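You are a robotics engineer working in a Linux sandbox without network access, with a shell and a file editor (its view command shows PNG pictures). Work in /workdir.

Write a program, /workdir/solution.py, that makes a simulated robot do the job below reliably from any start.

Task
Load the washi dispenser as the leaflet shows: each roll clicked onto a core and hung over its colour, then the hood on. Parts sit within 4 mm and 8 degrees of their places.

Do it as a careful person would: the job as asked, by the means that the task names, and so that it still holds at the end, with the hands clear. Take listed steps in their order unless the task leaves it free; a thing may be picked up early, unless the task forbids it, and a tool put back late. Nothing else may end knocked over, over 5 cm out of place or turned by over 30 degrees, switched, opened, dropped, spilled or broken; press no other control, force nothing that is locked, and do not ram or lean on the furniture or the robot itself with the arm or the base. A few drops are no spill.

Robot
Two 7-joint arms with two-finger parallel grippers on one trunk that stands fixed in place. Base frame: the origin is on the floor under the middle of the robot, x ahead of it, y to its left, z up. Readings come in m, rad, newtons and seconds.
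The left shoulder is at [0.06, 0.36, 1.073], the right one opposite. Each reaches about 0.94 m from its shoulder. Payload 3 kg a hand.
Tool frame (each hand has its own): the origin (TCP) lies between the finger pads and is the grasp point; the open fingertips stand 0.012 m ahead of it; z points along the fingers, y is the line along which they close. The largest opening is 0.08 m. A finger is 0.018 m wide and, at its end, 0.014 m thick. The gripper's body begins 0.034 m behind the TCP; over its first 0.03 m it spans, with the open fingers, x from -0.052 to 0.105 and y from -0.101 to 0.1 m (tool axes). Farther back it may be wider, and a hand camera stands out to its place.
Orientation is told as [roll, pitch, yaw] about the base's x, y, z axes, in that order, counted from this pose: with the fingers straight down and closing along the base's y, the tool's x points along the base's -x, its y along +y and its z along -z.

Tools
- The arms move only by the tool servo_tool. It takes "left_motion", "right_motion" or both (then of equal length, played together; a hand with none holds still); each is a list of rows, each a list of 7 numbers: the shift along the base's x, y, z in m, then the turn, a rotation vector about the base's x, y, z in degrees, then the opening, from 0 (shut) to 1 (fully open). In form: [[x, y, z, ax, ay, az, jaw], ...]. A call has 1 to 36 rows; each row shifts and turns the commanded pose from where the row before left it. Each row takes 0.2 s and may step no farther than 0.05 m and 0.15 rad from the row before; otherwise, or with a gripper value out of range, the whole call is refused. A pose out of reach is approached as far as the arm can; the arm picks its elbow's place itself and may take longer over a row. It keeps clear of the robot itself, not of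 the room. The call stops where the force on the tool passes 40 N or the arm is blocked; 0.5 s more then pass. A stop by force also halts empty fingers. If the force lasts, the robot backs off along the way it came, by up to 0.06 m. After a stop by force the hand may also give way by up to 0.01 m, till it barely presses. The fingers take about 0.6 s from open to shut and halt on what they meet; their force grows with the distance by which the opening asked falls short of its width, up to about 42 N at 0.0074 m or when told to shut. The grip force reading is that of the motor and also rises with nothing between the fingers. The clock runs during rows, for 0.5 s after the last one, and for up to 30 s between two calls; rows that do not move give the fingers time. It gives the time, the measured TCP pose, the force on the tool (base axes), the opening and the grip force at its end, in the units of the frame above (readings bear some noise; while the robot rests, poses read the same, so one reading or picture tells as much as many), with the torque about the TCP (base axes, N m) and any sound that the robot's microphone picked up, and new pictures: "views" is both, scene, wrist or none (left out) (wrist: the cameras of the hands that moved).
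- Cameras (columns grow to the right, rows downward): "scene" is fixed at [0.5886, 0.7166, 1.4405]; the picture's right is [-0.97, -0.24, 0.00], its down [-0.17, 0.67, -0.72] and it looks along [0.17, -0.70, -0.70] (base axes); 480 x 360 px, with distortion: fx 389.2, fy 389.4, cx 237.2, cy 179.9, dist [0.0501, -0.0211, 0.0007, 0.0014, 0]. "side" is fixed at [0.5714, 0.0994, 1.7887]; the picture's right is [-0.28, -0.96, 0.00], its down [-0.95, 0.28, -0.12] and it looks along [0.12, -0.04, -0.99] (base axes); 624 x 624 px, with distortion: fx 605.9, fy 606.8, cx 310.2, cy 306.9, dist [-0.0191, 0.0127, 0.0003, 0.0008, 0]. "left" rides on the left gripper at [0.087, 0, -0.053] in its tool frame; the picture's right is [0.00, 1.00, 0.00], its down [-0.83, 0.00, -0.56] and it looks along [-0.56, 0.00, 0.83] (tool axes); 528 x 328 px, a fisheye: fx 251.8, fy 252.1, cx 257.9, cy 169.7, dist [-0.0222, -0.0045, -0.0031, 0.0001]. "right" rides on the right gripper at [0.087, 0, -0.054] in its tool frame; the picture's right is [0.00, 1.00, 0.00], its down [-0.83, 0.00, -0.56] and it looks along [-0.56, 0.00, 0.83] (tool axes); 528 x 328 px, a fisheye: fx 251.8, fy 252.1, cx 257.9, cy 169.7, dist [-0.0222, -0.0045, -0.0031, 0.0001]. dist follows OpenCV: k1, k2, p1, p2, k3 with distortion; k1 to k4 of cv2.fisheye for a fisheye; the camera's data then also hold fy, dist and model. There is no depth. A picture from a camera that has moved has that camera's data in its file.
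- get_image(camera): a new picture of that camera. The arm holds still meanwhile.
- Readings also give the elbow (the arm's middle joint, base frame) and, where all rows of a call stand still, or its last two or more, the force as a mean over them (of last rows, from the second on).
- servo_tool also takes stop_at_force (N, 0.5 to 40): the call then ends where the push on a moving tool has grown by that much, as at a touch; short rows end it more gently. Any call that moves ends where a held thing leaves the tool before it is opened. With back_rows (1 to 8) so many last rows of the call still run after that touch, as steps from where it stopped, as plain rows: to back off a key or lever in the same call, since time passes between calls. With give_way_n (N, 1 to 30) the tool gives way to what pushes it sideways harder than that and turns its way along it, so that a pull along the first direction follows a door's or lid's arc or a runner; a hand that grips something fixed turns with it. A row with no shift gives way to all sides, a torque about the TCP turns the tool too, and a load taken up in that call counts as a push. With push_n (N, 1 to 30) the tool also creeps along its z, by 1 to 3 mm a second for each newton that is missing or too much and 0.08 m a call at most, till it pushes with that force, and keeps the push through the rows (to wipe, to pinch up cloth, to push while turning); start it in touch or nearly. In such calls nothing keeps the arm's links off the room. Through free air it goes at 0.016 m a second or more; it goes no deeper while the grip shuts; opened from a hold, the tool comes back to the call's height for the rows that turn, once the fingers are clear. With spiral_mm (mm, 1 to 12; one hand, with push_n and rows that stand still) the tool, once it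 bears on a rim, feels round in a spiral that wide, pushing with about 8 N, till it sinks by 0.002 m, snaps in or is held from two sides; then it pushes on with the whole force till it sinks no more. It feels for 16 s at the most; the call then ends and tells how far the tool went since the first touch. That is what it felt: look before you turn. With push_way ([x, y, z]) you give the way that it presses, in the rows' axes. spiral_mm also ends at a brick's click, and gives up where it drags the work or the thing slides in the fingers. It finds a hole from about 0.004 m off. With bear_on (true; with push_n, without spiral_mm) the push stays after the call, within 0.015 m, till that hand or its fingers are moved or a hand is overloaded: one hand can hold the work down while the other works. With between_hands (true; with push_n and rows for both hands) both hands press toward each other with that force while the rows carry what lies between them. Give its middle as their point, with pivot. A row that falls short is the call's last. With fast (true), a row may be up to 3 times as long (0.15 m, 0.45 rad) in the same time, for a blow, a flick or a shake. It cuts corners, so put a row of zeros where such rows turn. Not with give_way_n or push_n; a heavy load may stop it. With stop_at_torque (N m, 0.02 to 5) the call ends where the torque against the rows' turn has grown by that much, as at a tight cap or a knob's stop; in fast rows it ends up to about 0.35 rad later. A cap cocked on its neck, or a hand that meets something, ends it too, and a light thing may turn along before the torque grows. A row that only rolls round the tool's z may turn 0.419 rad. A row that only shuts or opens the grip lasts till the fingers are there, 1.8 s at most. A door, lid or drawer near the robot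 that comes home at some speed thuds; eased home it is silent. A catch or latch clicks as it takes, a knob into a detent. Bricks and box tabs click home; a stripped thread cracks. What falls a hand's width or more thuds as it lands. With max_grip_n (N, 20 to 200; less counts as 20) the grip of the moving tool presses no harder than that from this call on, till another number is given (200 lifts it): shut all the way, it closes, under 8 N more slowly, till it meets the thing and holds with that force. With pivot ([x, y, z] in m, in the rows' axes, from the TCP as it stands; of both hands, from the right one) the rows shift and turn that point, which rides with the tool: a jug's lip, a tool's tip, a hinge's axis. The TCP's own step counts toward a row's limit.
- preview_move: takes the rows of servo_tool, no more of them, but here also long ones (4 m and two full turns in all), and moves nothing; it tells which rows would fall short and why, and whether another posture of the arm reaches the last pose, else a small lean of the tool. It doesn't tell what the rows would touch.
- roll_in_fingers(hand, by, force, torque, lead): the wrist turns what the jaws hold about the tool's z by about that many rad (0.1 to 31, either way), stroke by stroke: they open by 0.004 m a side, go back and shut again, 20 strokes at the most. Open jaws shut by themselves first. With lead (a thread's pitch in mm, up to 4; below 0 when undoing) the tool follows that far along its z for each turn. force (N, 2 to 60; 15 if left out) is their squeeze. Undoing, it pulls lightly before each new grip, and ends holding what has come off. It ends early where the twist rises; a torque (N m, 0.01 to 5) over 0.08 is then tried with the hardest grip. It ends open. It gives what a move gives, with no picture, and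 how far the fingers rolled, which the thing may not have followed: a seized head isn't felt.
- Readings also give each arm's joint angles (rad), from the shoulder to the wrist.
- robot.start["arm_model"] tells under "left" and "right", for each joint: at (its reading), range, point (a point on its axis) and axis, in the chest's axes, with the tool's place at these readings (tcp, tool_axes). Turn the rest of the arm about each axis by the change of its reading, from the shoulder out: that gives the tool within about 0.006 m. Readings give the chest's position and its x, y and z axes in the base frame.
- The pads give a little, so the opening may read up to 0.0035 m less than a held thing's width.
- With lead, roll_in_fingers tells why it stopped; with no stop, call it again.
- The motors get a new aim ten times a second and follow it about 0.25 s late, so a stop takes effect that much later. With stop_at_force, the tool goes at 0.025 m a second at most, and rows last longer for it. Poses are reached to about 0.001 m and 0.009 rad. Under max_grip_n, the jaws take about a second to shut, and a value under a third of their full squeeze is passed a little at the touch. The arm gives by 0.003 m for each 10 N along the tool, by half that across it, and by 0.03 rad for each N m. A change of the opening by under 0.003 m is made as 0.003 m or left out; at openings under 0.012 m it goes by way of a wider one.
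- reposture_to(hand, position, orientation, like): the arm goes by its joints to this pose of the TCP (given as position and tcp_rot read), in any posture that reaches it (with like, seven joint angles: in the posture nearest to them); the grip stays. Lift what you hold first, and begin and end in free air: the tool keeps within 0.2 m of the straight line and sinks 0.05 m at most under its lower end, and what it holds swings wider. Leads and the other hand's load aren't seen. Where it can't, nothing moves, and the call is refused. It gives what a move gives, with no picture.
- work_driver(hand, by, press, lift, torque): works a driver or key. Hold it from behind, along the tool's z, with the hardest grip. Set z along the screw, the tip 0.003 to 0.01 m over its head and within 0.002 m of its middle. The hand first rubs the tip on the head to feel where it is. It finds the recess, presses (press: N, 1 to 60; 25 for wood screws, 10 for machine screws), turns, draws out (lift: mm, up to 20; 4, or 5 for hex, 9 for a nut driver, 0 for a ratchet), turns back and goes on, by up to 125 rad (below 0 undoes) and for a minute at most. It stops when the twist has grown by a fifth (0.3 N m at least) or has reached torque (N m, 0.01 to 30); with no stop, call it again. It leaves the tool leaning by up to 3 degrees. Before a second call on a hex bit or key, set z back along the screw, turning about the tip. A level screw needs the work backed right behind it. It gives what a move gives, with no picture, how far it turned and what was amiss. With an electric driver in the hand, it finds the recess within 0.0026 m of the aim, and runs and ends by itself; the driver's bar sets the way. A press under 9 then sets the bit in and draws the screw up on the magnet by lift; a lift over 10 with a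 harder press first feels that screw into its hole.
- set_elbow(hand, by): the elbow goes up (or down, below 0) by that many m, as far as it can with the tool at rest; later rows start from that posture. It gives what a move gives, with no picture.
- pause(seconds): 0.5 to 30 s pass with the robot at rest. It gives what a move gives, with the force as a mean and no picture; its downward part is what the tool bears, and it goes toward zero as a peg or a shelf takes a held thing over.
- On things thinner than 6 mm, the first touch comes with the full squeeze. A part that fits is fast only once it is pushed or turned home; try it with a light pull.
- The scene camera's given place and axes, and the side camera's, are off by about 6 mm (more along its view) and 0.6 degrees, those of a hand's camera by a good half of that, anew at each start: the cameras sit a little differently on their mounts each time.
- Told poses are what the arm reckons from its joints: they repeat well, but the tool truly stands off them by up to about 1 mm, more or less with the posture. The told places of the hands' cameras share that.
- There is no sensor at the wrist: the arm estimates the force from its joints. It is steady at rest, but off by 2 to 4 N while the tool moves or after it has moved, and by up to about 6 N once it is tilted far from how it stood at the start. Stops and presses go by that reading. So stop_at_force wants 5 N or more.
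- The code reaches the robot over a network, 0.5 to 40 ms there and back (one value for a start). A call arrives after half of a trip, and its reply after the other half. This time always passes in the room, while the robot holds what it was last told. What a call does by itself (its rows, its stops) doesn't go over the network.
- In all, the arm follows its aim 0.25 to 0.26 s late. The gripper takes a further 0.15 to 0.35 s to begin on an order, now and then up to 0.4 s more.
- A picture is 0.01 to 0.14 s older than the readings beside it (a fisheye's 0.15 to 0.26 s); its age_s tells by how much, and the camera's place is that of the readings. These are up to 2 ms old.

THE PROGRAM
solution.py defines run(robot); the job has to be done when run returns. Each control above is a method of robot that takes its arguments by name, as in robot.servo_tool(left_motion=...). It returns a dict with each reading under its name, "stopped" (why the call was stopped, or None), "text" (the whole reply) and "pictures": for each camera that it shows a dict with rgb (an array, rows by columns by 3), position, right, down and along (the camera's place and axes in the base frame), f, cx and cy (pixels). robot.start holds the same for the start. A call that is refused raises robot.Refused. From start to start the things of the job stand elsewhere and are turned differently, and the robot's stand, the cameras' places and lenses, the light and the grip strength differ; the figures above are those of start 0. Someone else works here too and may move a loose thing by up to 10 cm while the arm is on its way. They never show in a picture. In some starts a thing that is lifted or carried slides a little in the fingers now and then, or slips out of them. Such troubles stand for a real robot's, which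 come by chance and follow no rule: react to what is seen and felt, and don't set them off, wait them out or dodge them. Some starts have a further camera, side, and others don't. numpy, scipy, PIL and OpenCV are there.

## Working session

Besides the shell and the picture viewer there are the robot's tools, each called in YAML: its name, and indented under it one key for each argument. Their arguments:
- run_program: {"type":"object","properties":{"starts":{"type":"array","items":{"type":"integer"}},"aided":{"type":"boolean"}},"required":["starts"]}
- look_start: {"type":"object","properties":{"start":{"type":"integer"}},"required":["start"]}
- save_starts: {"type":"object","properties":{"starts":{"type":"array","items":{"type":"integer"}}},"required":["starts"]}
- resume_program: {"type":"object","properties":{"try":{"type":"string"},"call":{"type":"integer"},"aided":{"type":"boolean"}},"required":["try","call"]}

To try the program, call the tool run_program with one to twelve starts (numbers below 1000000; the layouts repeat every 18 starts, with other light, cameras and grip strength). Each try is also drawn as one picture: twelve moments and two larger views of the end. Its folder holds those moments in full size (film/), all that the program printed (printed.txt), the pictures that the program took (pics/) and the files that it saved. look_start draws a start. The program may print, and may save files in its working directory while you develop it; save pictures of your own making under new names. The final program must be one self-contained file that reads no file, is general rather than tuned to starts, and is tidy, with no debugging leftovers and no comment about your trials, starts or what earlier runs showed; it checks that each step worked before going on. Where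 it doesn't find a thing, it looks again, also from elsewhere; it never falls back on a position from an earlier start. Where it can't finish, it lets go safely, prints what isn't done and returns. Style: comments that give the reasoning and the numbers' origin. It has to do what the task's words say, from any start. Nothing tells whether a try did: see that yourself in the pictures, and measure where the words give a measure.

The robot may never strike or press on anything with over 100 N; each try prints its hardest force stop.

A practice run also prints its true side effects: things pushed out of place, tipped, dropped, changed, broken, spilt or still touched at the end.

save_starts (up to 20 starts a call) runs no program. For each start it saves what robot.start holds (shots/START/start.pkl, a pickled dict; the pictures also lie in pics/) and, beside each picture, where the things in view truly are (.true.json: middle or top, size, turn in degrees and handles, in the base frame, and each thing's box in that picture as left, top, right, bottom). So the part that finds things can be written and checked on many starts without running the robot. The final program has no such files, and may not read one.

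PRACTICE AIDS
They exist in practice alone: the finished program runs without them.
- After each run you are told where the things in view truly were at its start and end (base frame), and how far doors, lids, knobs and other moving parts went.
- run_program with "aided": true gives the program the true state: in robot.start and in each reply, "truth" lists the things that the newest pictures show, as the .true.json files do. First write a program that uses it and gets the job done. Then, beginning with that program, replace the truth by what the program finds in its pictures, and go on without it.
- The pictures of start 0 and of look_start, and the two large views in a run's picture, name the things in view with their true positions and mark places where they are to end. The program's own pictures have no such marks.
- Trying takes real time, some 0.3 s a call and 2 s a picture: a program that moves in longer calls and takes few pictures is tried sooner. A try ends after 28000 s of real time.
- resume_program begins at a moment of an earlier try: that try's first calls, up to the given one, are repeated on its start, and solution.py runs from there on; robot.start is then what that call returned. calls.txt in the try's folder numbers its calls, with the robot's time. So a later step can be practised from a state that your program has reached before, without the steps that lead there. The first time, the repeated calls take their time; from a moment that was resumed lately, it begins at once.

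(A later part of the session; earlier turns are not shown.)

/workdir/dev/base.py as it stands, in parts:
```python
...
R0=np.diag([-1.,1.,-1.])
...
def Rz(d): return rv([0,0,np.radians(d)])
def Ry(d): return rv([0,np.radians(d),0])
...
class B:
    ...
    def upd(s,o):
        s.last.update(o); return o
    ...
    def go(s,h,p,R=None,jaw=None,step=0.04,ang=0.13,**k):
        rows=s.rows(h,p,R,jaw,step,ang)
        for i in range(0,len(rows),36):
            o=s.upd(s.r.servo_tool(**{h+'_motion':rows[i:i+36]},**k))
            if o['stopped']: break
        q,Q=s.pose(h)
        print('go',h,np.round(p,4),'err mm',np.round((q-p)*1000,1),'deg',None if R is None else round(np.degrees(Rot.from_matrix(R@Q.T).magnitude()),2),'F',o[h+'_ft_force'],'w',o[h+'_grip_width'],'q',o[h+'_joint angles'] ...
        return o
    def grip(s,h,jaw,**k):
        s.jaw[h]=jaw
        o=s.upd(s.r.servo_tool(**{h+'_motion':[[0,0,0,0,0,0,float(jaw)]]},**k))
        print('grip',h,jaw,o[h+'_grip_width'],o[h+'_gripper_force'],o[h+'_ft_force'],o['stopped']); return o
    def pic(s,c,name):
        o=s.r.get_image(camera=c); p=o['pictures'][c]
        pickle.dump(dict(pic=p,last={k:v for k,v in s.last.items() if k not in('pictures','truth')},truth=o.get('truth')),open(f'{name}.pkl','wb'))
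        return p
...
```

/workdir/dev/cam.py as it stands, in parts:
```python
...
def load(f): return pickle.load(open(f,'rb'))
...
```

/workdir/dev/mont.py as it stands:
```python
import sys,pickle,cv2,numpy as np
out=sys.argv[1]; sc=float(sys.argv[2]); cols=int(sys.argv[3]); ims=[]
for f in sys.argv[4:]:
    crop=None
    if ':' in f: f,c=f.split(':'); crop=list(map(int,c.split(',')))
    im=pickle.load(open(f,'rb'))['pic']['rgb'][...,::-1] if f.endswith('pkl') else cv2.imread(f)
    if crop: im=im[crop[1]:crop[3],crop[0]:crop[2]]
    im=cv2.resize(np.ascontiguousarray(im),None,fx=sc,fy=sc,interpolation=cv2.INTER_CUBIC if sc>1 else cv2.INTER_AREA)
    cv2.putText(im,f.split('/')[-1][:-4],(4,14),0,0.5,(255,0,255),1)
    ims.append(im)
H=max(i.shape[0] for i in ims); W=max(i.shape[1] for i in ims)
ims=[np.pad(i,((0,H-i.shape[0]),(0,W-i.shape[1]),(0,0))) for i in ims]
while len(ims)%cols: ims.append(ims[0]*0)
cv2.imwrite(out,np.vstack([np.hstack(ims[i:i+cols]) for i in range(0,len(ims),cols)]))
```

```bash
cd /workdir; cat >> dev/base.py <<'E'
    def fine(s,h,p,R=None,**k):
        s.go(h,p,R,**k); return s.go(h,p,R)
    def still(s,c,name):
        s.upd(s.r.pause(seconds=0.5)); p=s.pic(c,name)
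        t=s.r.get_image(camera='side').get('truth') if name.startswith('T') else None
        if t: print('TRUTH',name,[(x['name'][:6],x['centre'],x['yaw'],x['tilt']) for x in t if x['name'].startswith(s.watch) or (x['name']=='tape core' and x['centre'][2]!=0.79)or 'washi disp' in x['name']])
        return p
def T(yaw,th): return Rz(yaw)@Ry(th)@R0
def extra(o): print('   TEXT',[l for l in o['text'].split('\n') if not l.startswith(('left_','right_','chest','time','left joints','right joints'))])
E
cat > dev/e2.py <<'E'
def run(robot):
    b=B(robot); b.watch='purple'; L='left'
    b.go('right',[0.45,-0.45,1.0],R0)
    b.go(L,[0.80,0.2,1.02],T(0,-35))
    b.go(L,[0.93,0.2,0.95],T(0,-35)); b.still(L,'leaf1')
    b.go(L,[0.90,0.05,0.95],T(-15,-35)); b.still(L,'leaf2')
    b.go(L,[0.64,-0.013,0.95],R0)
    b.go(L,[0.64,-0.013,0.82],R0); b.still(L,'r1')
    b.fine(L,[0.64,-0.013,0.7635],R0)
    b.grip(L,0)
    b.go(L,[0.64,-0.013,0.85],R0); b.still(L,'r2')
    b.go(L,[0.69,0.396,0.85],R0)
    b.fine(L,[0.69,0.396,0.822],R0); b.still(L,'Tr3')
    o=b.go(L,[0.69,0.396,0.79],R0,stop_at_force=8); extra(o); b.still(L,'Tr4')
    o=b.go(L,[0.69,0.396,0.78],R0,stop_at_force=30); extra(o); b.still(L,'Tr5')
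    b.grip(L,0.8)
    b.go(L,[0.69,0.396,0.84],R0); b.still(L,'Tr6')
    R=T(0,-45); c=np.array([0.69,0.396,0.79]); g=c-R[:,2]*0.004
    b.go(L,g+[0,0,0.04],R); b.still(L,'r7')
    b.fine(L,g,R); b.still(L,'r8')
    b.grip(L,0); b.still(L,'r9')
    o=b.go(L,g+[0,0,0.1],R); extra(o); b.still(L,'Tr10')
    b.go(L,[0.62,0.12,0.90],T(-90,0))
    R=T(-90,45); c=np.array([0.62,0.05,0.771]); g=c-R[:,2]*0.004
    b.go(L,g+[0,0,0.08],R)
    b.fine(L,g+[0,0,0.01],R); b.still(L,'r11')
    o=b.go(L,g-[0,0,0.005],R,stop_at_force=5); extra(o)
    b.grip(L,0.8); b.still(L,'Tr12')
    b.go(L,g+[0,0,0.06],R); b.upd(robot.pause(seconds=5)); b.still(L,'Tr13')
    R=T(-90,0)
    b.go(L,c+[0,0,0.06],R); b.still(L,'r14')
    b.fine(L,c+[0,0,0.003],R); b.grip(L,0)
    b.go(L,c+[0,0,0.09],R); b.still(L,'Tr15')
    c=np.array([0.74,0.075+0.078,0.7864])
    b.go(L,c+[0,0,0.075],R); b.still(L,'r16')
    b.fine(L,c+[0,0,0.04],R); b.still(L,'Tr17')
    o=b.go(L,c,R,stop_at_force=5); extra(o); b.still(L,'Tr18')
    b.grip(L,0.75)
    b.go(L,c+[0,0,0.08],R); b.still(L,'Tr19')
E
cat dev/base.py dev/e2.py > solution.py
```

```text
(no output)
```

run_program:
  starts: [0]
  aided: true

```text
start 0: the program ran to its end; ended at 84 s after 94 calls; force stops 1, the hardest at 40 N; side effects: none; picture: runs/003_start0/film.png
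truly, at the start (base frame, m): tape core middle [0.69, 0.24, 0.79], turned 90.0 degrees; tape core middle [0.69, 0.318, 0.79], turned 90.0 degrees; tape core middle [0.69, 0.396, 0.79], turned 90.0 degrees; tape core middle [0.78, 0.24, 0.79], turned 90.0 degrees; tape core middle [0.78, 0.318, 0.79], turned 90.0 degrees; tape core middle [0.78, 0.396, 0.79], turned 90.0 degrees; dust hood middle [0.878, 0.101, 0.788], turned 58.0 degrees; red washi roll middle [0.855, -0.088, 0.756], turned 124.0 degrees; orange washi roll middle [0.674, -0.352, 0.747], turned -109.0 degrees; yellow washi roll middle [0.776, -0.146, 0.756], turned -117.0 degrees; green washi roll middle [0.78, -0.246, 0.756], turned 90.0 degrees; blue washi roll middle [0.598, -0.209, 0.756], turned -77.0 degrees; purple washi roll middle [0.64, -0.013, 0.756], turned 176.0 degrees; washi dispenser middle [0.74, 0.075, 0.772], turned -90.0 degrees; loading board middle [0.74, 0.075, 0.76], turned -90.0 degrees
truly, at the end (base frame, m): tape core middle [0.69, 0.24, 0.79], turned 90.0 degrees; tape core middle [0.69, 0.318, 0.79], turned 90.0 degrees; tape core middle [0.69, 0.396, 0.79], turned 90.0 degrees; tape core middle [0.78, 0.24, 0.79], turned 90.0 degrees; tape core middle [0.78, 0.318, 0.79], turned 90.0 degrees; tape core middle [0.78, 0.396, 0.79], turned 90.0 degrees; dust hood middle [0.878, 0.101, 0.788], turned 58.0 degrees; red washi roll middle [0.855, -0.088, 0.756], turned 124.0 degrees; orange washi roll middle [0.674, -0.352, 0.747], turned -109.0 degrees; yellow washi roll middle [0.776, -0.146, 0.756], turned -117.0 degrees; green washi roll middle [0.78, -0.246, 0.756], turned 90.0 degrees; blue washi roll middle [0.598, -0.209, 0.756], turned -77.0 degrees; purple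 washi roll middle [0.69, 0.396, 0.79], turned 175.0 degrees; washi dispenser middle [0.74, 0.075, 0.772], turned -90.0 degrees; loading board middle [0.74, 0.075, 0.76], turned -90.0 degrees; dispenser leaflet middle [1.11, 0.104, 0.873], turned -95.0 degrees
0.7688] err mm [ 0.4 -0.2 -0.3] deg 0.23 F [-0.4, -1.3, 0.3] w 0.0 q [0.419, 1.084, 0.387, 1.25, -0.899, 1.555, -0.503] STOP: None
   TEXT ['stops so far: 1, the hardest at 40 N']
grip left 0.8 0.0636 0.0 [-0.4, -1.4, 0.3] None
TRUTH Tr12 [('purple', [0.69, 0.396, 0.79], 175.0, 0), ('washi ', [0.74, 0.075, 0.772], -90.0, 0)]
go left [0.62   0.0472 0.8338] err mm [-0.1  0.9  0.5] deg 0.08 F [-1.0, 0.9, -0.8] w 0.0636 q [0.403, 0.951, 0.405, 1.318, -0.867, 1.609, -0.539] STOP: None
TRUTH Tr13 [('purple', [0.69, 0.396, 0.79], 175.0, 0), ('washi ', [0.74, 0.075, 0.772], -90.0, 0)]
go left [0.62  0.05  0.831] err mm [ 0.  -0.6 -0.2] deg 0.06 F [0.2, 0.2, 0.6] w 0.0636 q [-0.115, 0.754, 0.677, 1.827, -0.646, 0.794, -0.67] STOP: None
go left [0.62  0.05  0.774] err mm [-0.6 -0.1  1. ] deg 0.01 F [-0.2, 0.6, 0.3] w 0.0636 q [-0.061, 0.855, 0.602, 1.794, -0.705, 0.719, -0.639] STOP: None
go left [0.62  0.05  0.774] err mm [ 0.2  0.2 -0.4] deg 0.01 F [0.3, 0.4, -0.4] w 0.0636 q [-0.059, 0.859, 0.6, 1.791, -0.707, 0.719, -0.639] STOP: None
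grip left 0 0.0 32.4 [0.3, 0.4, -0.4] None
go left [0.62  0.05  0.861] err mm [ 0.1  0.4 -0.2] deg 0.01 F [0.7, -0.2, -0.3] w 0.0 q [-0.152, 0.705, 0.724, 1.836, -0.614, 0.84, -0.689] STOP: None
TRUTH Tr15 [('purple', [0.69, 0.396, 0.79], 175.0, 0), ('washi ', [0.74, 0.075, 0.772], -90.0, 0)]
go left [0.74   0.153  0.8614] err mm [ 0.2 -0.4  0.4] deg 0.24 F [0.2, 0.9, 0.1] w 0.0 q [-0.204, 0.874, 0.649, 1.489, -0.586, 0.981, -0.967] STOP: None
go left [0.74   0.153  0.8264] err mm [-0.5 -0.5  0. ] deg 0.01 F [0.9, 0.6, 0.8] w 0.0 q [-0.183, 0.925, 0.616, 1.487, -0.613, 0.929, -0.953] STOP: None
go left [0.74   0.153  0.8264] err mm [0.5 0.  0.1] deg 0.12 F [0.7, 0.4, 1.0] w 0.0 q [-0.183, 0.927, 0.616, 1.482, -0.613, 0.93, -0.955] STOP: None
TRUTH Tr17 [('purple', [0.69, 0.396, 0.79], 175.0, 0), ('washi ', [0.74, 0.075, 0.772], -90.0, 0)]
go left [0.74   0.153  0.7864] err mm [-0.5 -0.1 -0.4] deg 0.12 F [0.6, -0.1, 0.9] w 0.0 q [-0.157, 0.993, 0.578, 1.463, -0.637, 0.876, -0.944] STOP: None
   TEXT ['stops so far: 1, the hardest at 40 N']
TRUTH Tr18 [('purple', [0.69, 0.396, 0.79], 175.0, 0), ('washi ', [0.74, 0.075, 0.772], -90.0, 0)]
grip left 0.75 0.0602 0.0 [0.6, -0.1, 0.9] None
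go left [0.74   0.153  0.8664] err mm [0.  0.1 0.4] deg 0.42 F [0.4, 0.2, 0.8] w 0.0602 q [-0.206, 0.864, 0.653, 1.492, -0.595, 0.991, -0.958] STOP: None
TRUTH Tr19 [('purple', [0.69, 0.396, 0.79], 175.0, 0), ('washi ', [0.74, 0.075, 0.772], -90.0, 0)]
```

```bash
cd /workdir/runs/003_start0; sed -n 6,40p printed.txt | sed 's/ q \[[^]]*\]//' | cut -c1-260; python3 ../../dev/mont.py ../../v/a.png 1.1 3 r1.pkl r2.pkl Tr3.pkl Tr4.pkl Tr5.pkl Tr6.pkl r7.pkl r8.pkl r9.pkl;  python3 -c "
import pickle,cv2
ims=[cv2.resize(pickle.load(open(n,'rb'))['pic']['rgb'][::-1,::-1,::-1].copy(),None,fx=2.6,fy=2.6,interpolation=cv2.INTER_CUBIC) for n in ('leaf1.pkl','leaf2.pkl')]
import numpy as np; cv2.imwrite('../../v/b.png',np.vstack([i[:700] for i in ims]))"
```

```text
go left [ 0.64  -0.013  0.82 ] err mm [ 0.1 -1.1 -0.2] deg 0.52 F [0.8, 0.4, -0.3] w 0.08 STOP: None
go left [ 0.64   -0.013   0.7635] err mm [ 0.1 -0.5 -0.8] deg 0.35 F [1.0, 0.7, 0.4] w 0.08 STOP: None
go left [ 0.64   -0.013   0.7635] err mm [-0.1  0.4  1. ] deg 0.24 F [1.0, 1.2, 0.6] w 0.08 STOP: None
grip left 0 0.0407 41.6 [1.1, 1.2, 0.6] None
go left [ 0.64  -0.013  0.85 ] err mm [ 0.6  0.3 -1. ] deg 0.38 F [0.6, 0.9, -0.9] w 0.0407 STOP: None
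go left [0.69  0.396 0.85 ] err mm [-0.5 -0.2  0.4] deg 0.42 F [1.1, 0.5, 1.0] w 0.0407 STOP: None
go left [0.69  0.396 0.822] err mm [0.8 0.6 0.4] deg 0.0 F [0.9, 0.7, 1.0] w 0.0414 STOP: None
go left [0.69  0.396 0.822] err mm [-0.7  0.6 -0.4] deg 0.11 F [0.5, 0.5, 0.2] w 0.0427 STOP: None
TRUTH Tr3 [('purple', [0.689, 0.397, 0.814], 176.0, 0), ('washi ', [0.74, 0.075, 0.772], -90.0, 0)]
go left [0.69  0.396 0.79 ] err mm [ 0.3 -0.5  8.9] deg 0.16 F [0.3, 0.0, 0.6] w 0.043 STOP: stopped in row 1 (left hand): the force on the tool changed by as much as was asked; the commanded pose now lies on the row's line, as far along as the tool got
   TEXT ['stops so far: 1, the hardest at 40 N', "stopped in row 1 (left hand): the force on the tool changed by as much as was asked; the commanded pose now lies on the row's line, as far along as the tool got"]
TRUTH Tr4 [('purple', [0.69, 0.396, 0.791], 176.0, 0), ('washi ', [0.74, 0.075, 0.772], -90.0, 0)]
go left [0.69  0.396 0.78 ] err mm [ 1.2 -0.3 17.1] deg 0.52 F [-0.6, -0.4, 3.1] w 0.0428 STOP: stopped in row 1 (left hand): the force on the tool changed by as much as was asked; the commanded pose now lies on the row's line, as far along as the tool got
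   TEXT ['heard: snap', 'stops so far: 1, the hardest at 40 N', "stopped in row 1 (left hand): the force on the tool changed by as much as was asked; the commanded pose now lies on the row's line, as far along as the tool got"]
TRUTH Tr5 [('purple', [0.69, 0.396, 0.79], 175.0, 1), ('washi ', [0.74, 0.075, 0.772], -90.0, 0)]
grip left 0.8 0.0638 0.0 [0.6, 0.6, 1.4] None
go left [0.69  0.396 0.84 ] err mm [0.2 0.1 0.4] deg 0.37 F [-0.1, 0.5, 0.4] w 0.0638 STOP: None
TRUTH Tr6 [('purple', [0.69, 0.396, 0.79], 175.0, 0), ('washi ', [0.74, 0.075, 0.772], -90.0, 0)]
go left [0.6872 0.396  0.8328] err mm [0.3 0.4 0.7] deg 0.31 F [-1.2, 0.5, 2.9] w 0.0638 STOP: None
go left [0.6872 0.396  0.7928] err mm [ 0.5  0.1 34.6] deg 0.19 F [-2.0, 0.7, 2.4] w 0.0638 STOP: None
go left [0.6872 0.396  0.7928] err mm [ 1.6  0.2 30.4] deg 0.19 F [-2.5, 0.8, 2.7] w 0.0638 STOP: None
grip left 0 0.0 32.4 [-2.6, 0.9, 2.8] None
go left [0.6872 0.396  0.8928] err mm [-0.6  0.1 -0.2] deg 0.31 F [-2.6, 1.5, 2.3] w 0.0 STOP: None
   TEXT ['stops so far: 1, the hardest at 40 N']
TRUTH Tr10 [('purple', [0.69, 0.396, 0.79], 175.0, 0), ('washi ', [0.74, 0.075, 0.772], -90.0, 0)]
go left [0.62 0.12 0.9 ] err mm [-0.7  0.6 -0.6] deg 0.33 F [-0.2, 1.3, 0.1] w 0.0 STOP: None
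go left [0.62   0.0472 0.8538] err mm [0.9 0.2 0.9] deg 0.37 F [0.0, -1.3, -0.7] w 0.0 STOP: None
go left [0.62   0.0472 0.7838] err mm [-0.4 -0.4  0.7] deg 0.28 F [-1.3, -1.0, 0.6] w 0.0 STOP: None
go left [0.62   0.0472 0.7838] err mm [-0.8  0.  -1.1] deg 0.31 F [-1.3, -0.6, -0.2] w 0.0 STOP: None
go left [0.62   0.0472 0.7688] err mm [ 0.4 -0.2 -0.3] deg 0.23 F [-0.4, -1.3, 0.3] w 0.0 STOP: None
   TEXT ['stops so far: 1, the hardest at 40 N']
grip left 0.8 0.0636 0.0 [-0.4, -1.4, 0.3] None
TRUTH Tr12 [('purple', [0.69, 0.396, 0.79], 175.0, 0), ('washi ', [0.74, 0.075, 0.772], -90.0, 0)]
go left [0.62   0.0472 0.8338] err mm [-0.1  0.9  0.5] deg 0.08 F [-1.0, 0.9, -0.8] w 0.0636 STOP: None
TRUTH Tr13 [('purple', [0.69, 0.396, 0.79], 175.0, 0), ('washi ', [0.74, 0.075, 0.772], -90.0, 0)]
```

View /workdir/v/a.png

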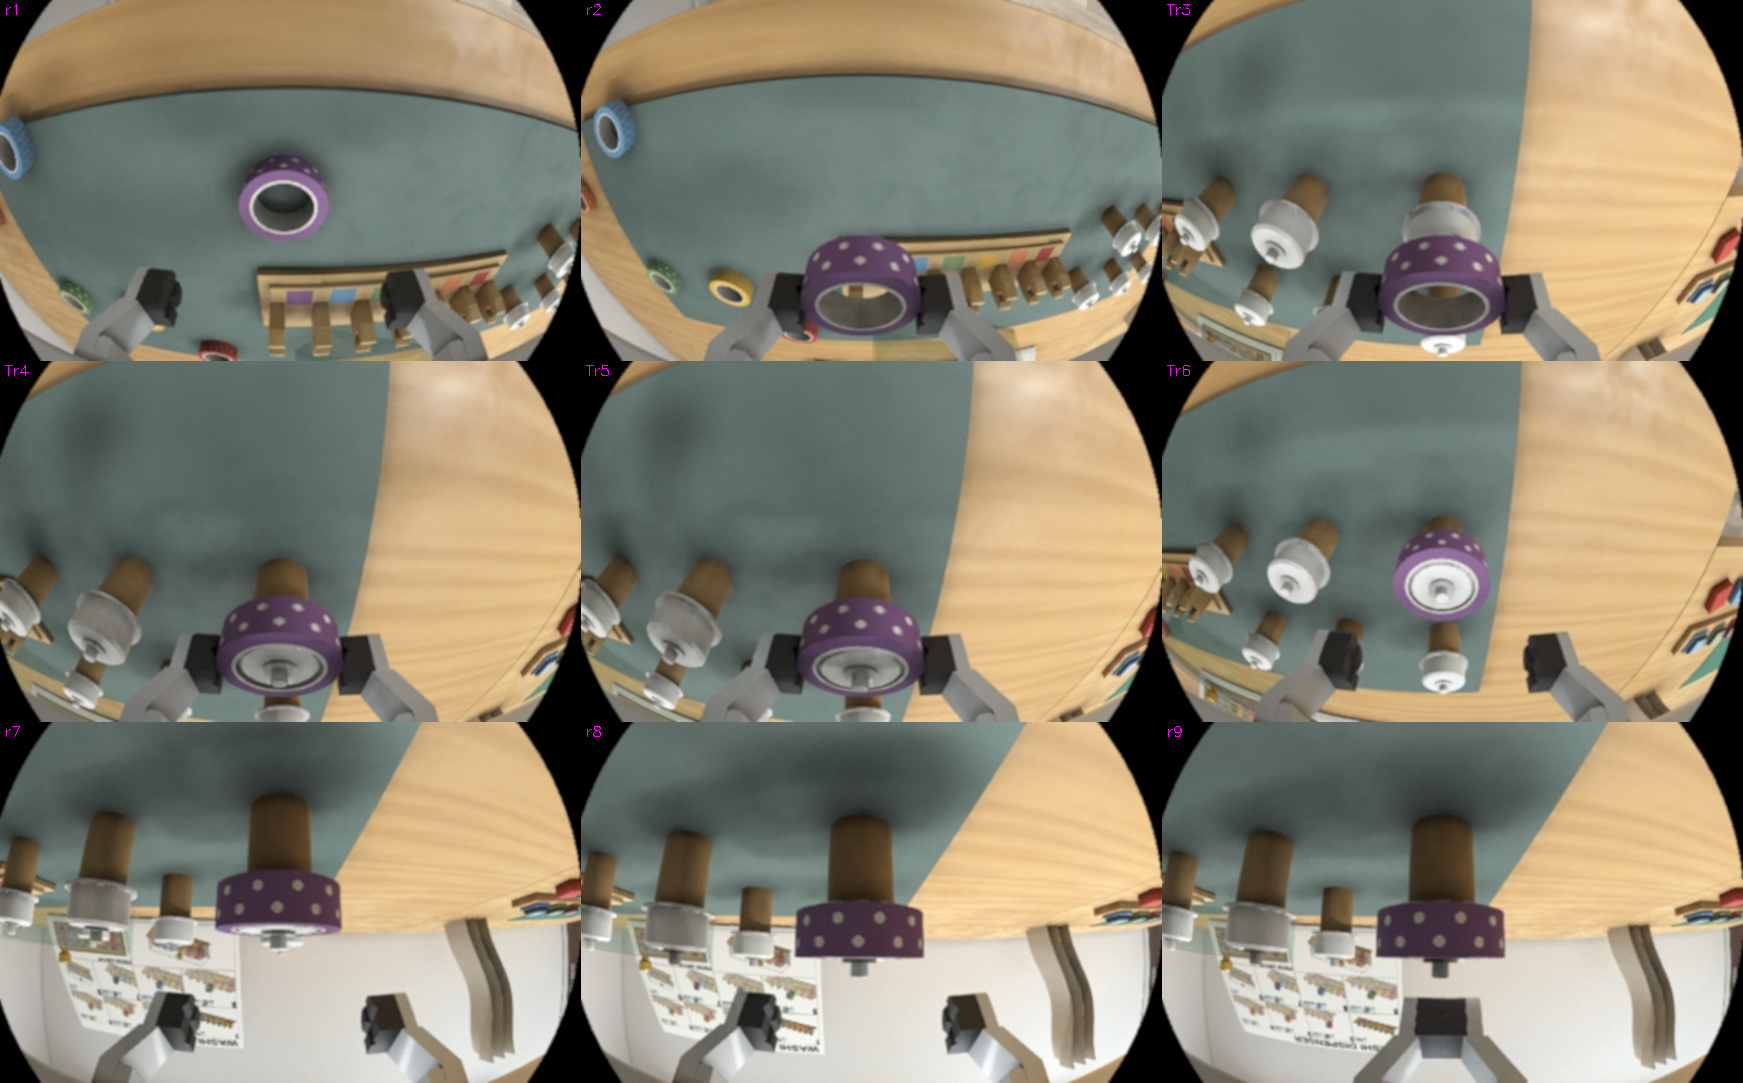

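View /workdir/v/b.png

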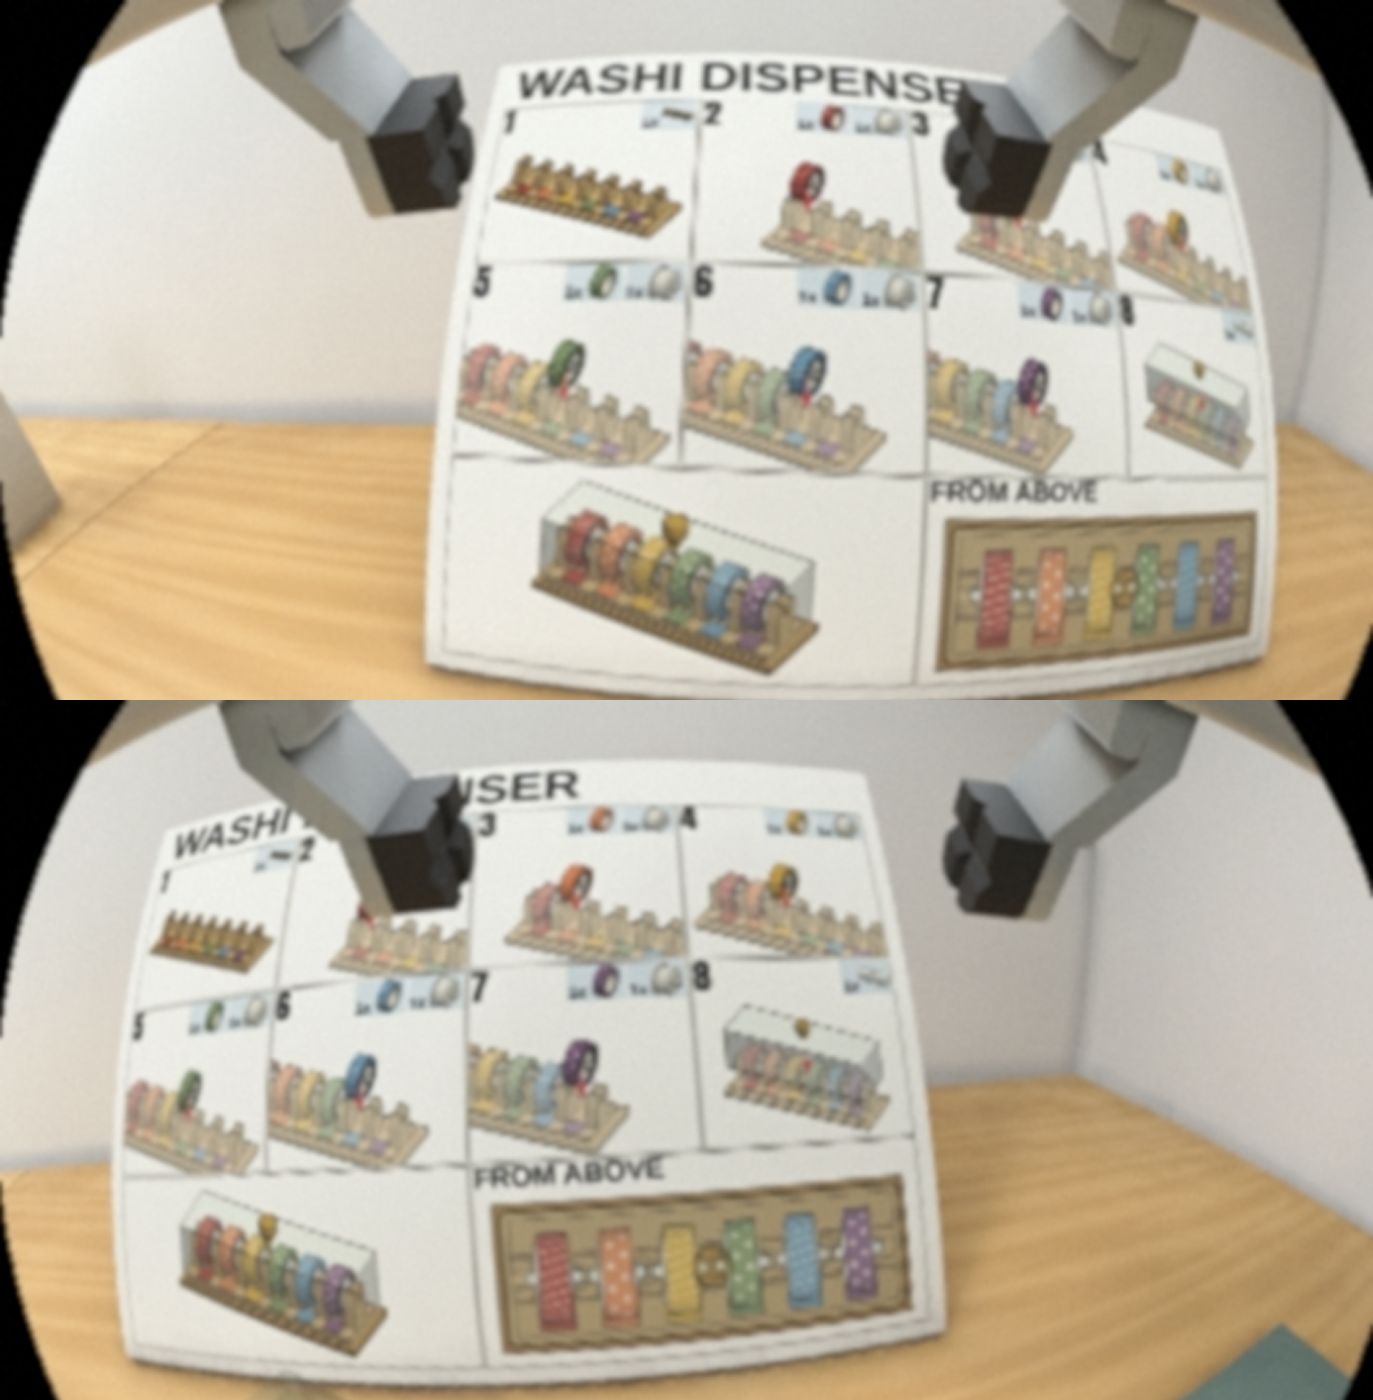

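```bash
cd /workdir/runs/003_start0; sed -n '1,6p;22,26p' printed.txt | cut -c1-330; grep -n -i "stop\|force" calls.txt | head -5; python3 -c "
import pickle,cv2,numpy as np
a=pickle.load(open('leaf1.pkl','rb'))['pic']['rgb'][::-1,::-1,::-1].copy()
b=pickle.load(open('leaf2.pkl','rb'))['pic']['rgb'][::-1,::-1,::-1].copy()
cv2.imwrite('../../v/b.png',np.vstack([cv2.resize(a[95:175,200:360],None,fx=7,fy=7,interpolation=cv2.INTER_CUBIC),cv2.resize(b[190:260,185:345],None,fx=7,fy=7,interpolation=cv2.INTER_CUBIC)]))"
```

```text
go right [ 0.45 -0.45  1.  ] err mm [0.8 9.5 0.2] deg 0.4 F [0.5, 2.2, 1.5] w 0.08 q [0.014, -0.363, -0.22, 2.642, -0.101, 0.855, -0.133] STOP: stopped in row 7 (right hand): the force on the tool passed its limit at 40 N (the readings are from after the stop); the commanded pose is now the measured one
go left [0.8  0.2  1.02] err mm [-0.2 -0.3  0.6] deg 0.34 F [-1.4, 1.5, 3.7] w 0.08 q [0.206, 0.471, 0.002, 1.758, -0.365, 0.337, 0.513] STOP: None
go left [0.93 0.2  0.95] err mm [ 1.1  1.  -1. ] deg 0.23 F [-2.1, 1.1, 1.2] w 0.08 q [0.157, 1.042, 0.052, 0.974, -0.274, 0.538, 0.361] STOP: None
go left [0.9  0.05 0.95] err mm [-0.3  0.3 -0.7] deg 0.32 F [-0.4, 2.9, 2.2] w 0.08 q [0.288, 1.103, 0.133, 0.869, -0.284, 0.574, 0.246] STOP: None
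go left [ 0.64  -0.013  0.95 ] err mm [ 0.6  0.5 -0.1] deg 0.6 F [1.2, 1.6, 1.4] w 0.08 q [0.422, 0.555, 0.18, 1.607, -0.124, 0.986, 0.646] STOP: None
go left [ 0.64  -0.013  0.82 ] err mm [ 0.1 -1.1 -0.2] deg 0.52 F [0.8, 0.4, -0.3] w 0.08 q [0.41, 0.766, 0.187, 1.616, -0.176, 0.777, 0.667] STOP: None
go left [0.69  0.396 0.84 ] err mm [0.2 0.1 0.4] deg 0.37 F [-0.1, 0.5, 0.4] w 0.0638 q [-0.134, 0.569, 0.08, 1.897, -0.077, 0.682, -0.005] STOP: None
TRUTH Tr6 [('purple', [0.69, 0.396, 0.79], 175.0, 0), ('washi ', [0.74, 0.075, 0.772], -90.0, 0)]
go left [0.6872 0.396  0.8328] err mm [0.3 0.4 0.7] deg 0.31 F [-1.2, 0.5, 2.9] w 0.0638 q [-0.129, 0.653, 0.045, 2.274, -0.084, -0.576, -0.016] STOP: None
go left [0.6872 0.396  0.7928] err mm [ 0.5  0.1 34.6] deg 0.19 F [-2.0, 0.7, 2.4] w 0.0638 q [-0.188, 0.668, 0.12, 2.267, -0.026, -0.569, -0.098] STOP: None
go left [0.6872 0.396  0.7928] err mm [ 1.6  0.2 30.4] deg 0.19 F [-2.5, 0.8, 2.7] w 0.0638 q [-0.187, 0.682, 0.119, 2.258, -0.026, -0.572, -0.098] STOP: None
```

View /workdir/v/b.png

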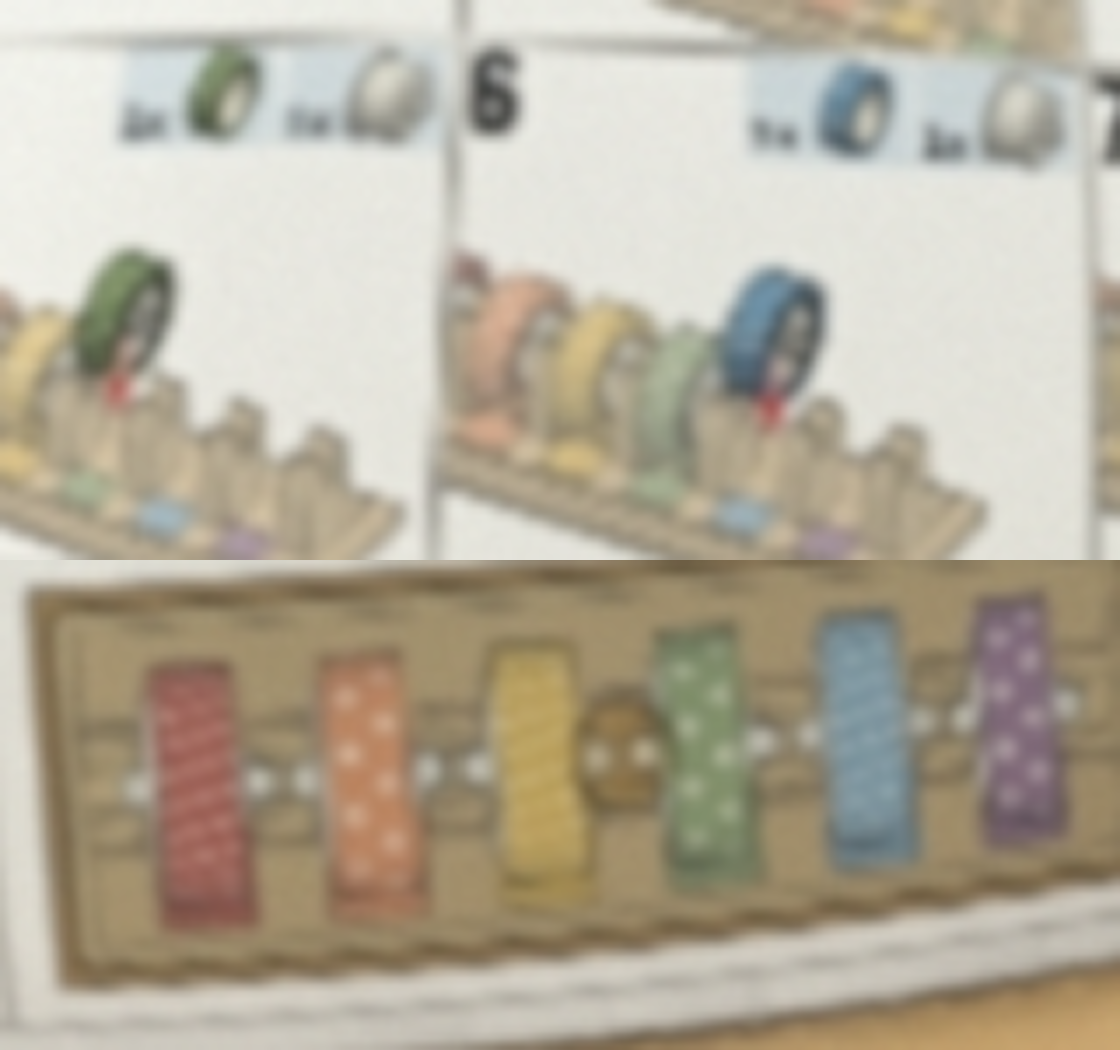

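View /workdir/runs/003_start0/film.png

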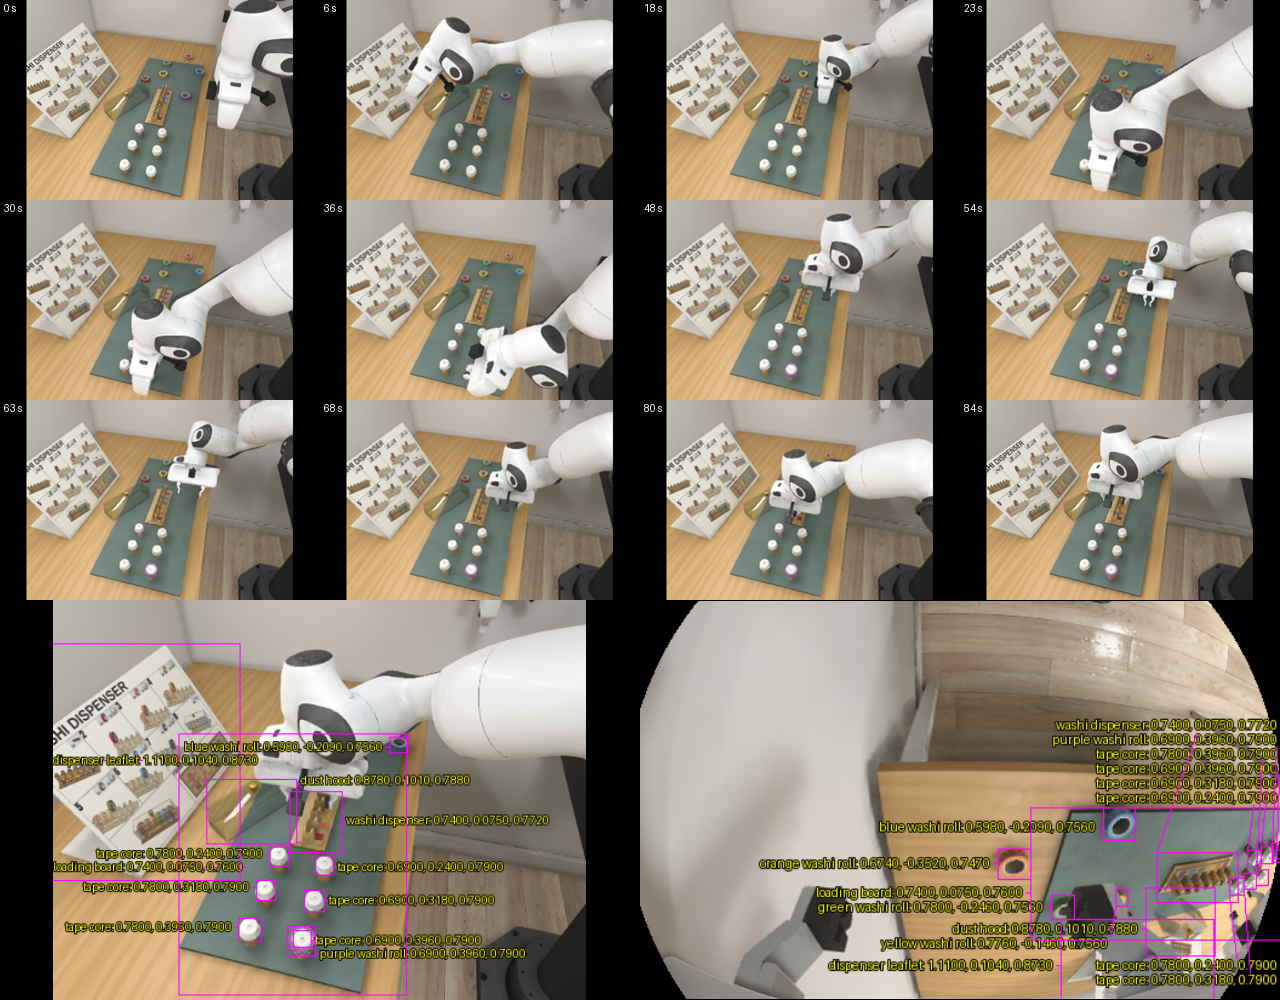

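```bash
cd /workdir; python3 - <<'E'
s=open('dev/e2.py').read()
a=s.index("    b.go('right'"); b=s.index("    b.go(L,[0.64,-0.013,0.95]")
s=s[:a]+"""    b.go('right',[0.42,-0.33,1.05],R0)
    o=robot.preview_move(left_motion=[[0.18,0.116,-0.1,0,-45,0,1],[0,0,-0.11,0,0,0,1]]); print(o)
    o=robot.preview_move(left_motion=[[0.18,0.116,-0.1,0,0,0,1]]); print(o)
"""+s[b:]
s=s.replace("R=T(0,-45); c=","b.go(L,[0.69,0.396,0.87],T(-65,0)); R=T(-65,-45); c=")
s+="""    b.go(L,c+[0,0,0.2],R)
    o=b.upd(robot.reposture_to(hand=L,position=[0.6,0.2,1.0],orientation=[0,0,-1.57],like=[0.29,0.3,0,1.9,0,0.9,-1.3])); print(o['text'])
    o=b.upd(robot.reposture_to(hand=L,position=[0.6,0.2,1.0],orientation=[0,0,-1.57],like=[0.69,0.3,-0.4,1.9,0.15,0.9,-1.3])); print(o['text'])
    o=b.go(L,[0.6,0.2,0.95],R)
    o=b.go(L,[0.6,0.2,1.0],R)
    o=b.upd(robot.set_elbow(hand=L,by=0.05)); print(o['text'])
"""
open('dev/e2.py','w').write(s)
E
cat dev/base.py dev/e2.py > solution.py
```

```text
(no output)
```

run_program:
  starts: [0]
  aided: true

```text
start 0: the program ran to its end; ended at 86 s after 96 calls; force stops 0; side effects: none; picture: runs/004_start0/film.png
truly, at the start (base frame, m): tape core middle [0.69, 0.24, 0.79], turned 90.0 degrees; tape core middle [0.69, 0.318, 0.79], turned 90.0 degrees; tape core middle [0.69, 0.396, 0.79], turned 90.0 degrees; tape core middle [0.78, 0.24, 0.79], turned 90.0 degrees; tape core middle [0.78, 0.318, 0.79], turned 90.0 degrees; tape core middle [0.78, 0.396, 0.79], turned 90.0 degrees; dust hood middle [0.878, 0.101, 0.788], turned 58.0 degrees; red washi roll middle [0.855, -0.088, 0.756], turned 124.0 degrees; orange washi roll middle [0.674, -0.352, 0.747], turned -109.0 degrees; yellow washi roll middle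 [0.776, -0.146, 0.756], turned -117.0 degrees; green washi roll middle [0.78, -0.246, 0.756], turned 90.0 degrees; blue washi roll middle [0.598, -0.209, 0.756], turned -77.0 degrees; purple washi roll middle [0.64, -0.013, 0.756], turned 176.0 degrees; washi dispenser middle [0.74, 0.075, 0.772], turned -90.0 degrees; loading board middle [0.74, 0.075, 0.76], turned -90.0 degrees
truly, at the end (base frame, m): tape core middle [0.69, 0.24, 0.79], turned 90.0 degrees; tape core middle [0.69, 0.318, 0.79], turned 90.0 degrees; tape core middle [0.74, 0.152, 0.786], turned 0.0 degrees; tape core middle [0.78, 0.24, 0.79], turned 90.0 degrees; tape core middle [0.78, 0.318, 0.79], turned 90.0 degrees; tape core middle [0.78, 0.396, 0.79], turned 90.0 degrees; dust hood middle [0.878, 0.101, 0.788], turned 58.0 degrees; red washi roll middle [0.855, -0.088, 0.756], turned 124.0 degrees; orange washi roll middle [0.674, -0.352, 0.747], turned -109.0 degrees; yellow washi roll middle [0.776, -0.146, 0.756], turned -117.0 degrees; green washi roll middle [0.78, -0.246, 0.756], turned 90.0 degrees; blue washi roll middle [0.598, -0.209, 0.756], turned -77.0 degrees; purple washi roll middle [0.74, 0.152, 0.786], turned 180.0 degrees; washi dispenser middle [0.74, 0.075, 0.772], turned -90.0 degrees; loading board middle [0.74, 0.075, 0.76], turned -90.0 degrees
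on: [0.5998, 0.2001, 0.9994]
left_tcp_rot: [0.0, 0.003, -1.572]
left_ft_force: [0.0, 0.6, 0.6]
left_ft_torque: [-0.06, 0.0, -0.09]
left_grip_width: 0.0595
left_gripper_force: 0.0
left_joint angles: [0.253, 0.124, 0.037, 2.105, -0.009, 0.915, -1.278]
left_elbow: [0.176, 0.327, 1.376]
right_position: [0.4196, -0.3295, 1.0498]
right_tcp_rot: [-0.002, 0.0, 0.002]
right_ft_force: [-0.4, 0.3, 0.8]
right_ft_torque: [0.02, -0.12, 0.14]
right_grip_width: 0.08
right_gripper_force: 0.0
right_joint angles: [0.147, -0.564, -0.058, 2.674, -0.038, 1.03, 0.115]
right_elbow: [-0.037, -0.3791, 1.3841]
chest position: [-0.0, -0.0002, 1.073]
chest axes: [[1.0, 0.0002, 0.0], [-0.0002, 1.0, 0.0], [0.0, 0.0, 1.0]]
time: 83.2
left_position: [0.5998, 0.2002, 0.9993]
left_tcp_rot: [0.0, 0.002, -1.572]
left_ft_force: [-0.3, 0.1, 0.4]
left_ft_torque: [-0.15, 0.0, -0.08]
left_grip_width: 0.0595
left_gripper_force: 0.2
left_joint angles: [0.656, 0.133, -0.377, 2.105, 0.058, 0.915, -1.325]
left_elbow: [0.172, 0.312, 1.376]
right_position: [0.4197, -0.3296, 1.0498]
right_tcp_rot: [-0.002, 0.0, 0.002]
right_ft_force: [-0.2, 0.0, 0.7]
right_ft_torque: [-0.04, -0.14, 0.03]
right_grip_width: 0.08
right_gripper_force: 0.0
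right_joint angles: [0.147, -0.564, -0.058, 2.674, -0.038, 1.03, 0.115]
right_elbow: [-0.037, -0.3791, 1.3841]
chest position: [-0.0, -0.0002, 1.073]
chest axes: [[1.0, 0.0, 0.0], [0.0, 1.0, 0.0], [0.0, 0.0, 1.0]]
go left [0.6  0.2  0.95] err mm [-0.1  0.4  1. ] deg 0.29 F [-0.2, 1.6, 1.0] w 0.0595 q [0.635, 0.209, -0.356, 2.147, 0.108, 0.801, -1.36] STOP: None
go left [0.6 0.2 1. ] err mm [ 0.3 -0.9 -0.8] deg 0.2 F [1.1, 0.4, 0.0] w 0.0595 q [0.639, 0.133, -0.358, 2.103, 0.056, 0.915, -1.318] STOP: None
time: 85.9
left_position: [0.6003, 0.1991, 0.9995]
left_tcp_rot: [0.0, 0.003, -1.569]
left_ft_force: [0.9, 0.4, 0.6]
left_ft_torque: [-0.04, 0.14, -0.09]
left_grip_width: 0.0595
left_gripper_force: 0.1
left_joint angles: [0.639, 0.134, -0.358, 2.103, 0.056, 0.915, -1.319]
left_elbow: [0.1731, 0.3119, 1.3759]
left hand out of reach, approached as far as the arm can: row 1
right_position: [0.4196, -0.3296, 1.0498]
right_tcp_rot: [-0.002, 0.0, 0.002]
right_ft_force: [-1.2, -0.4, 0.3]
right_ft_torque: [0.02, -0.12, 0.03]
right_grip_width: 0.08
right_gripper_force: 0.2
right_joint angles: [0.145, -0.564, -0.058, 2.676, -0.038, 1.03, 0.115]
right_elbow: [-0.037, -0.3791, 1.3841]
chest position: [-0.0, -0.0002, 1.073]
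chest axes: [[1.0, 0.0, 0.0], [0.0, 1.0, 0.0], [0.0, 0.0, 1.0]]
```

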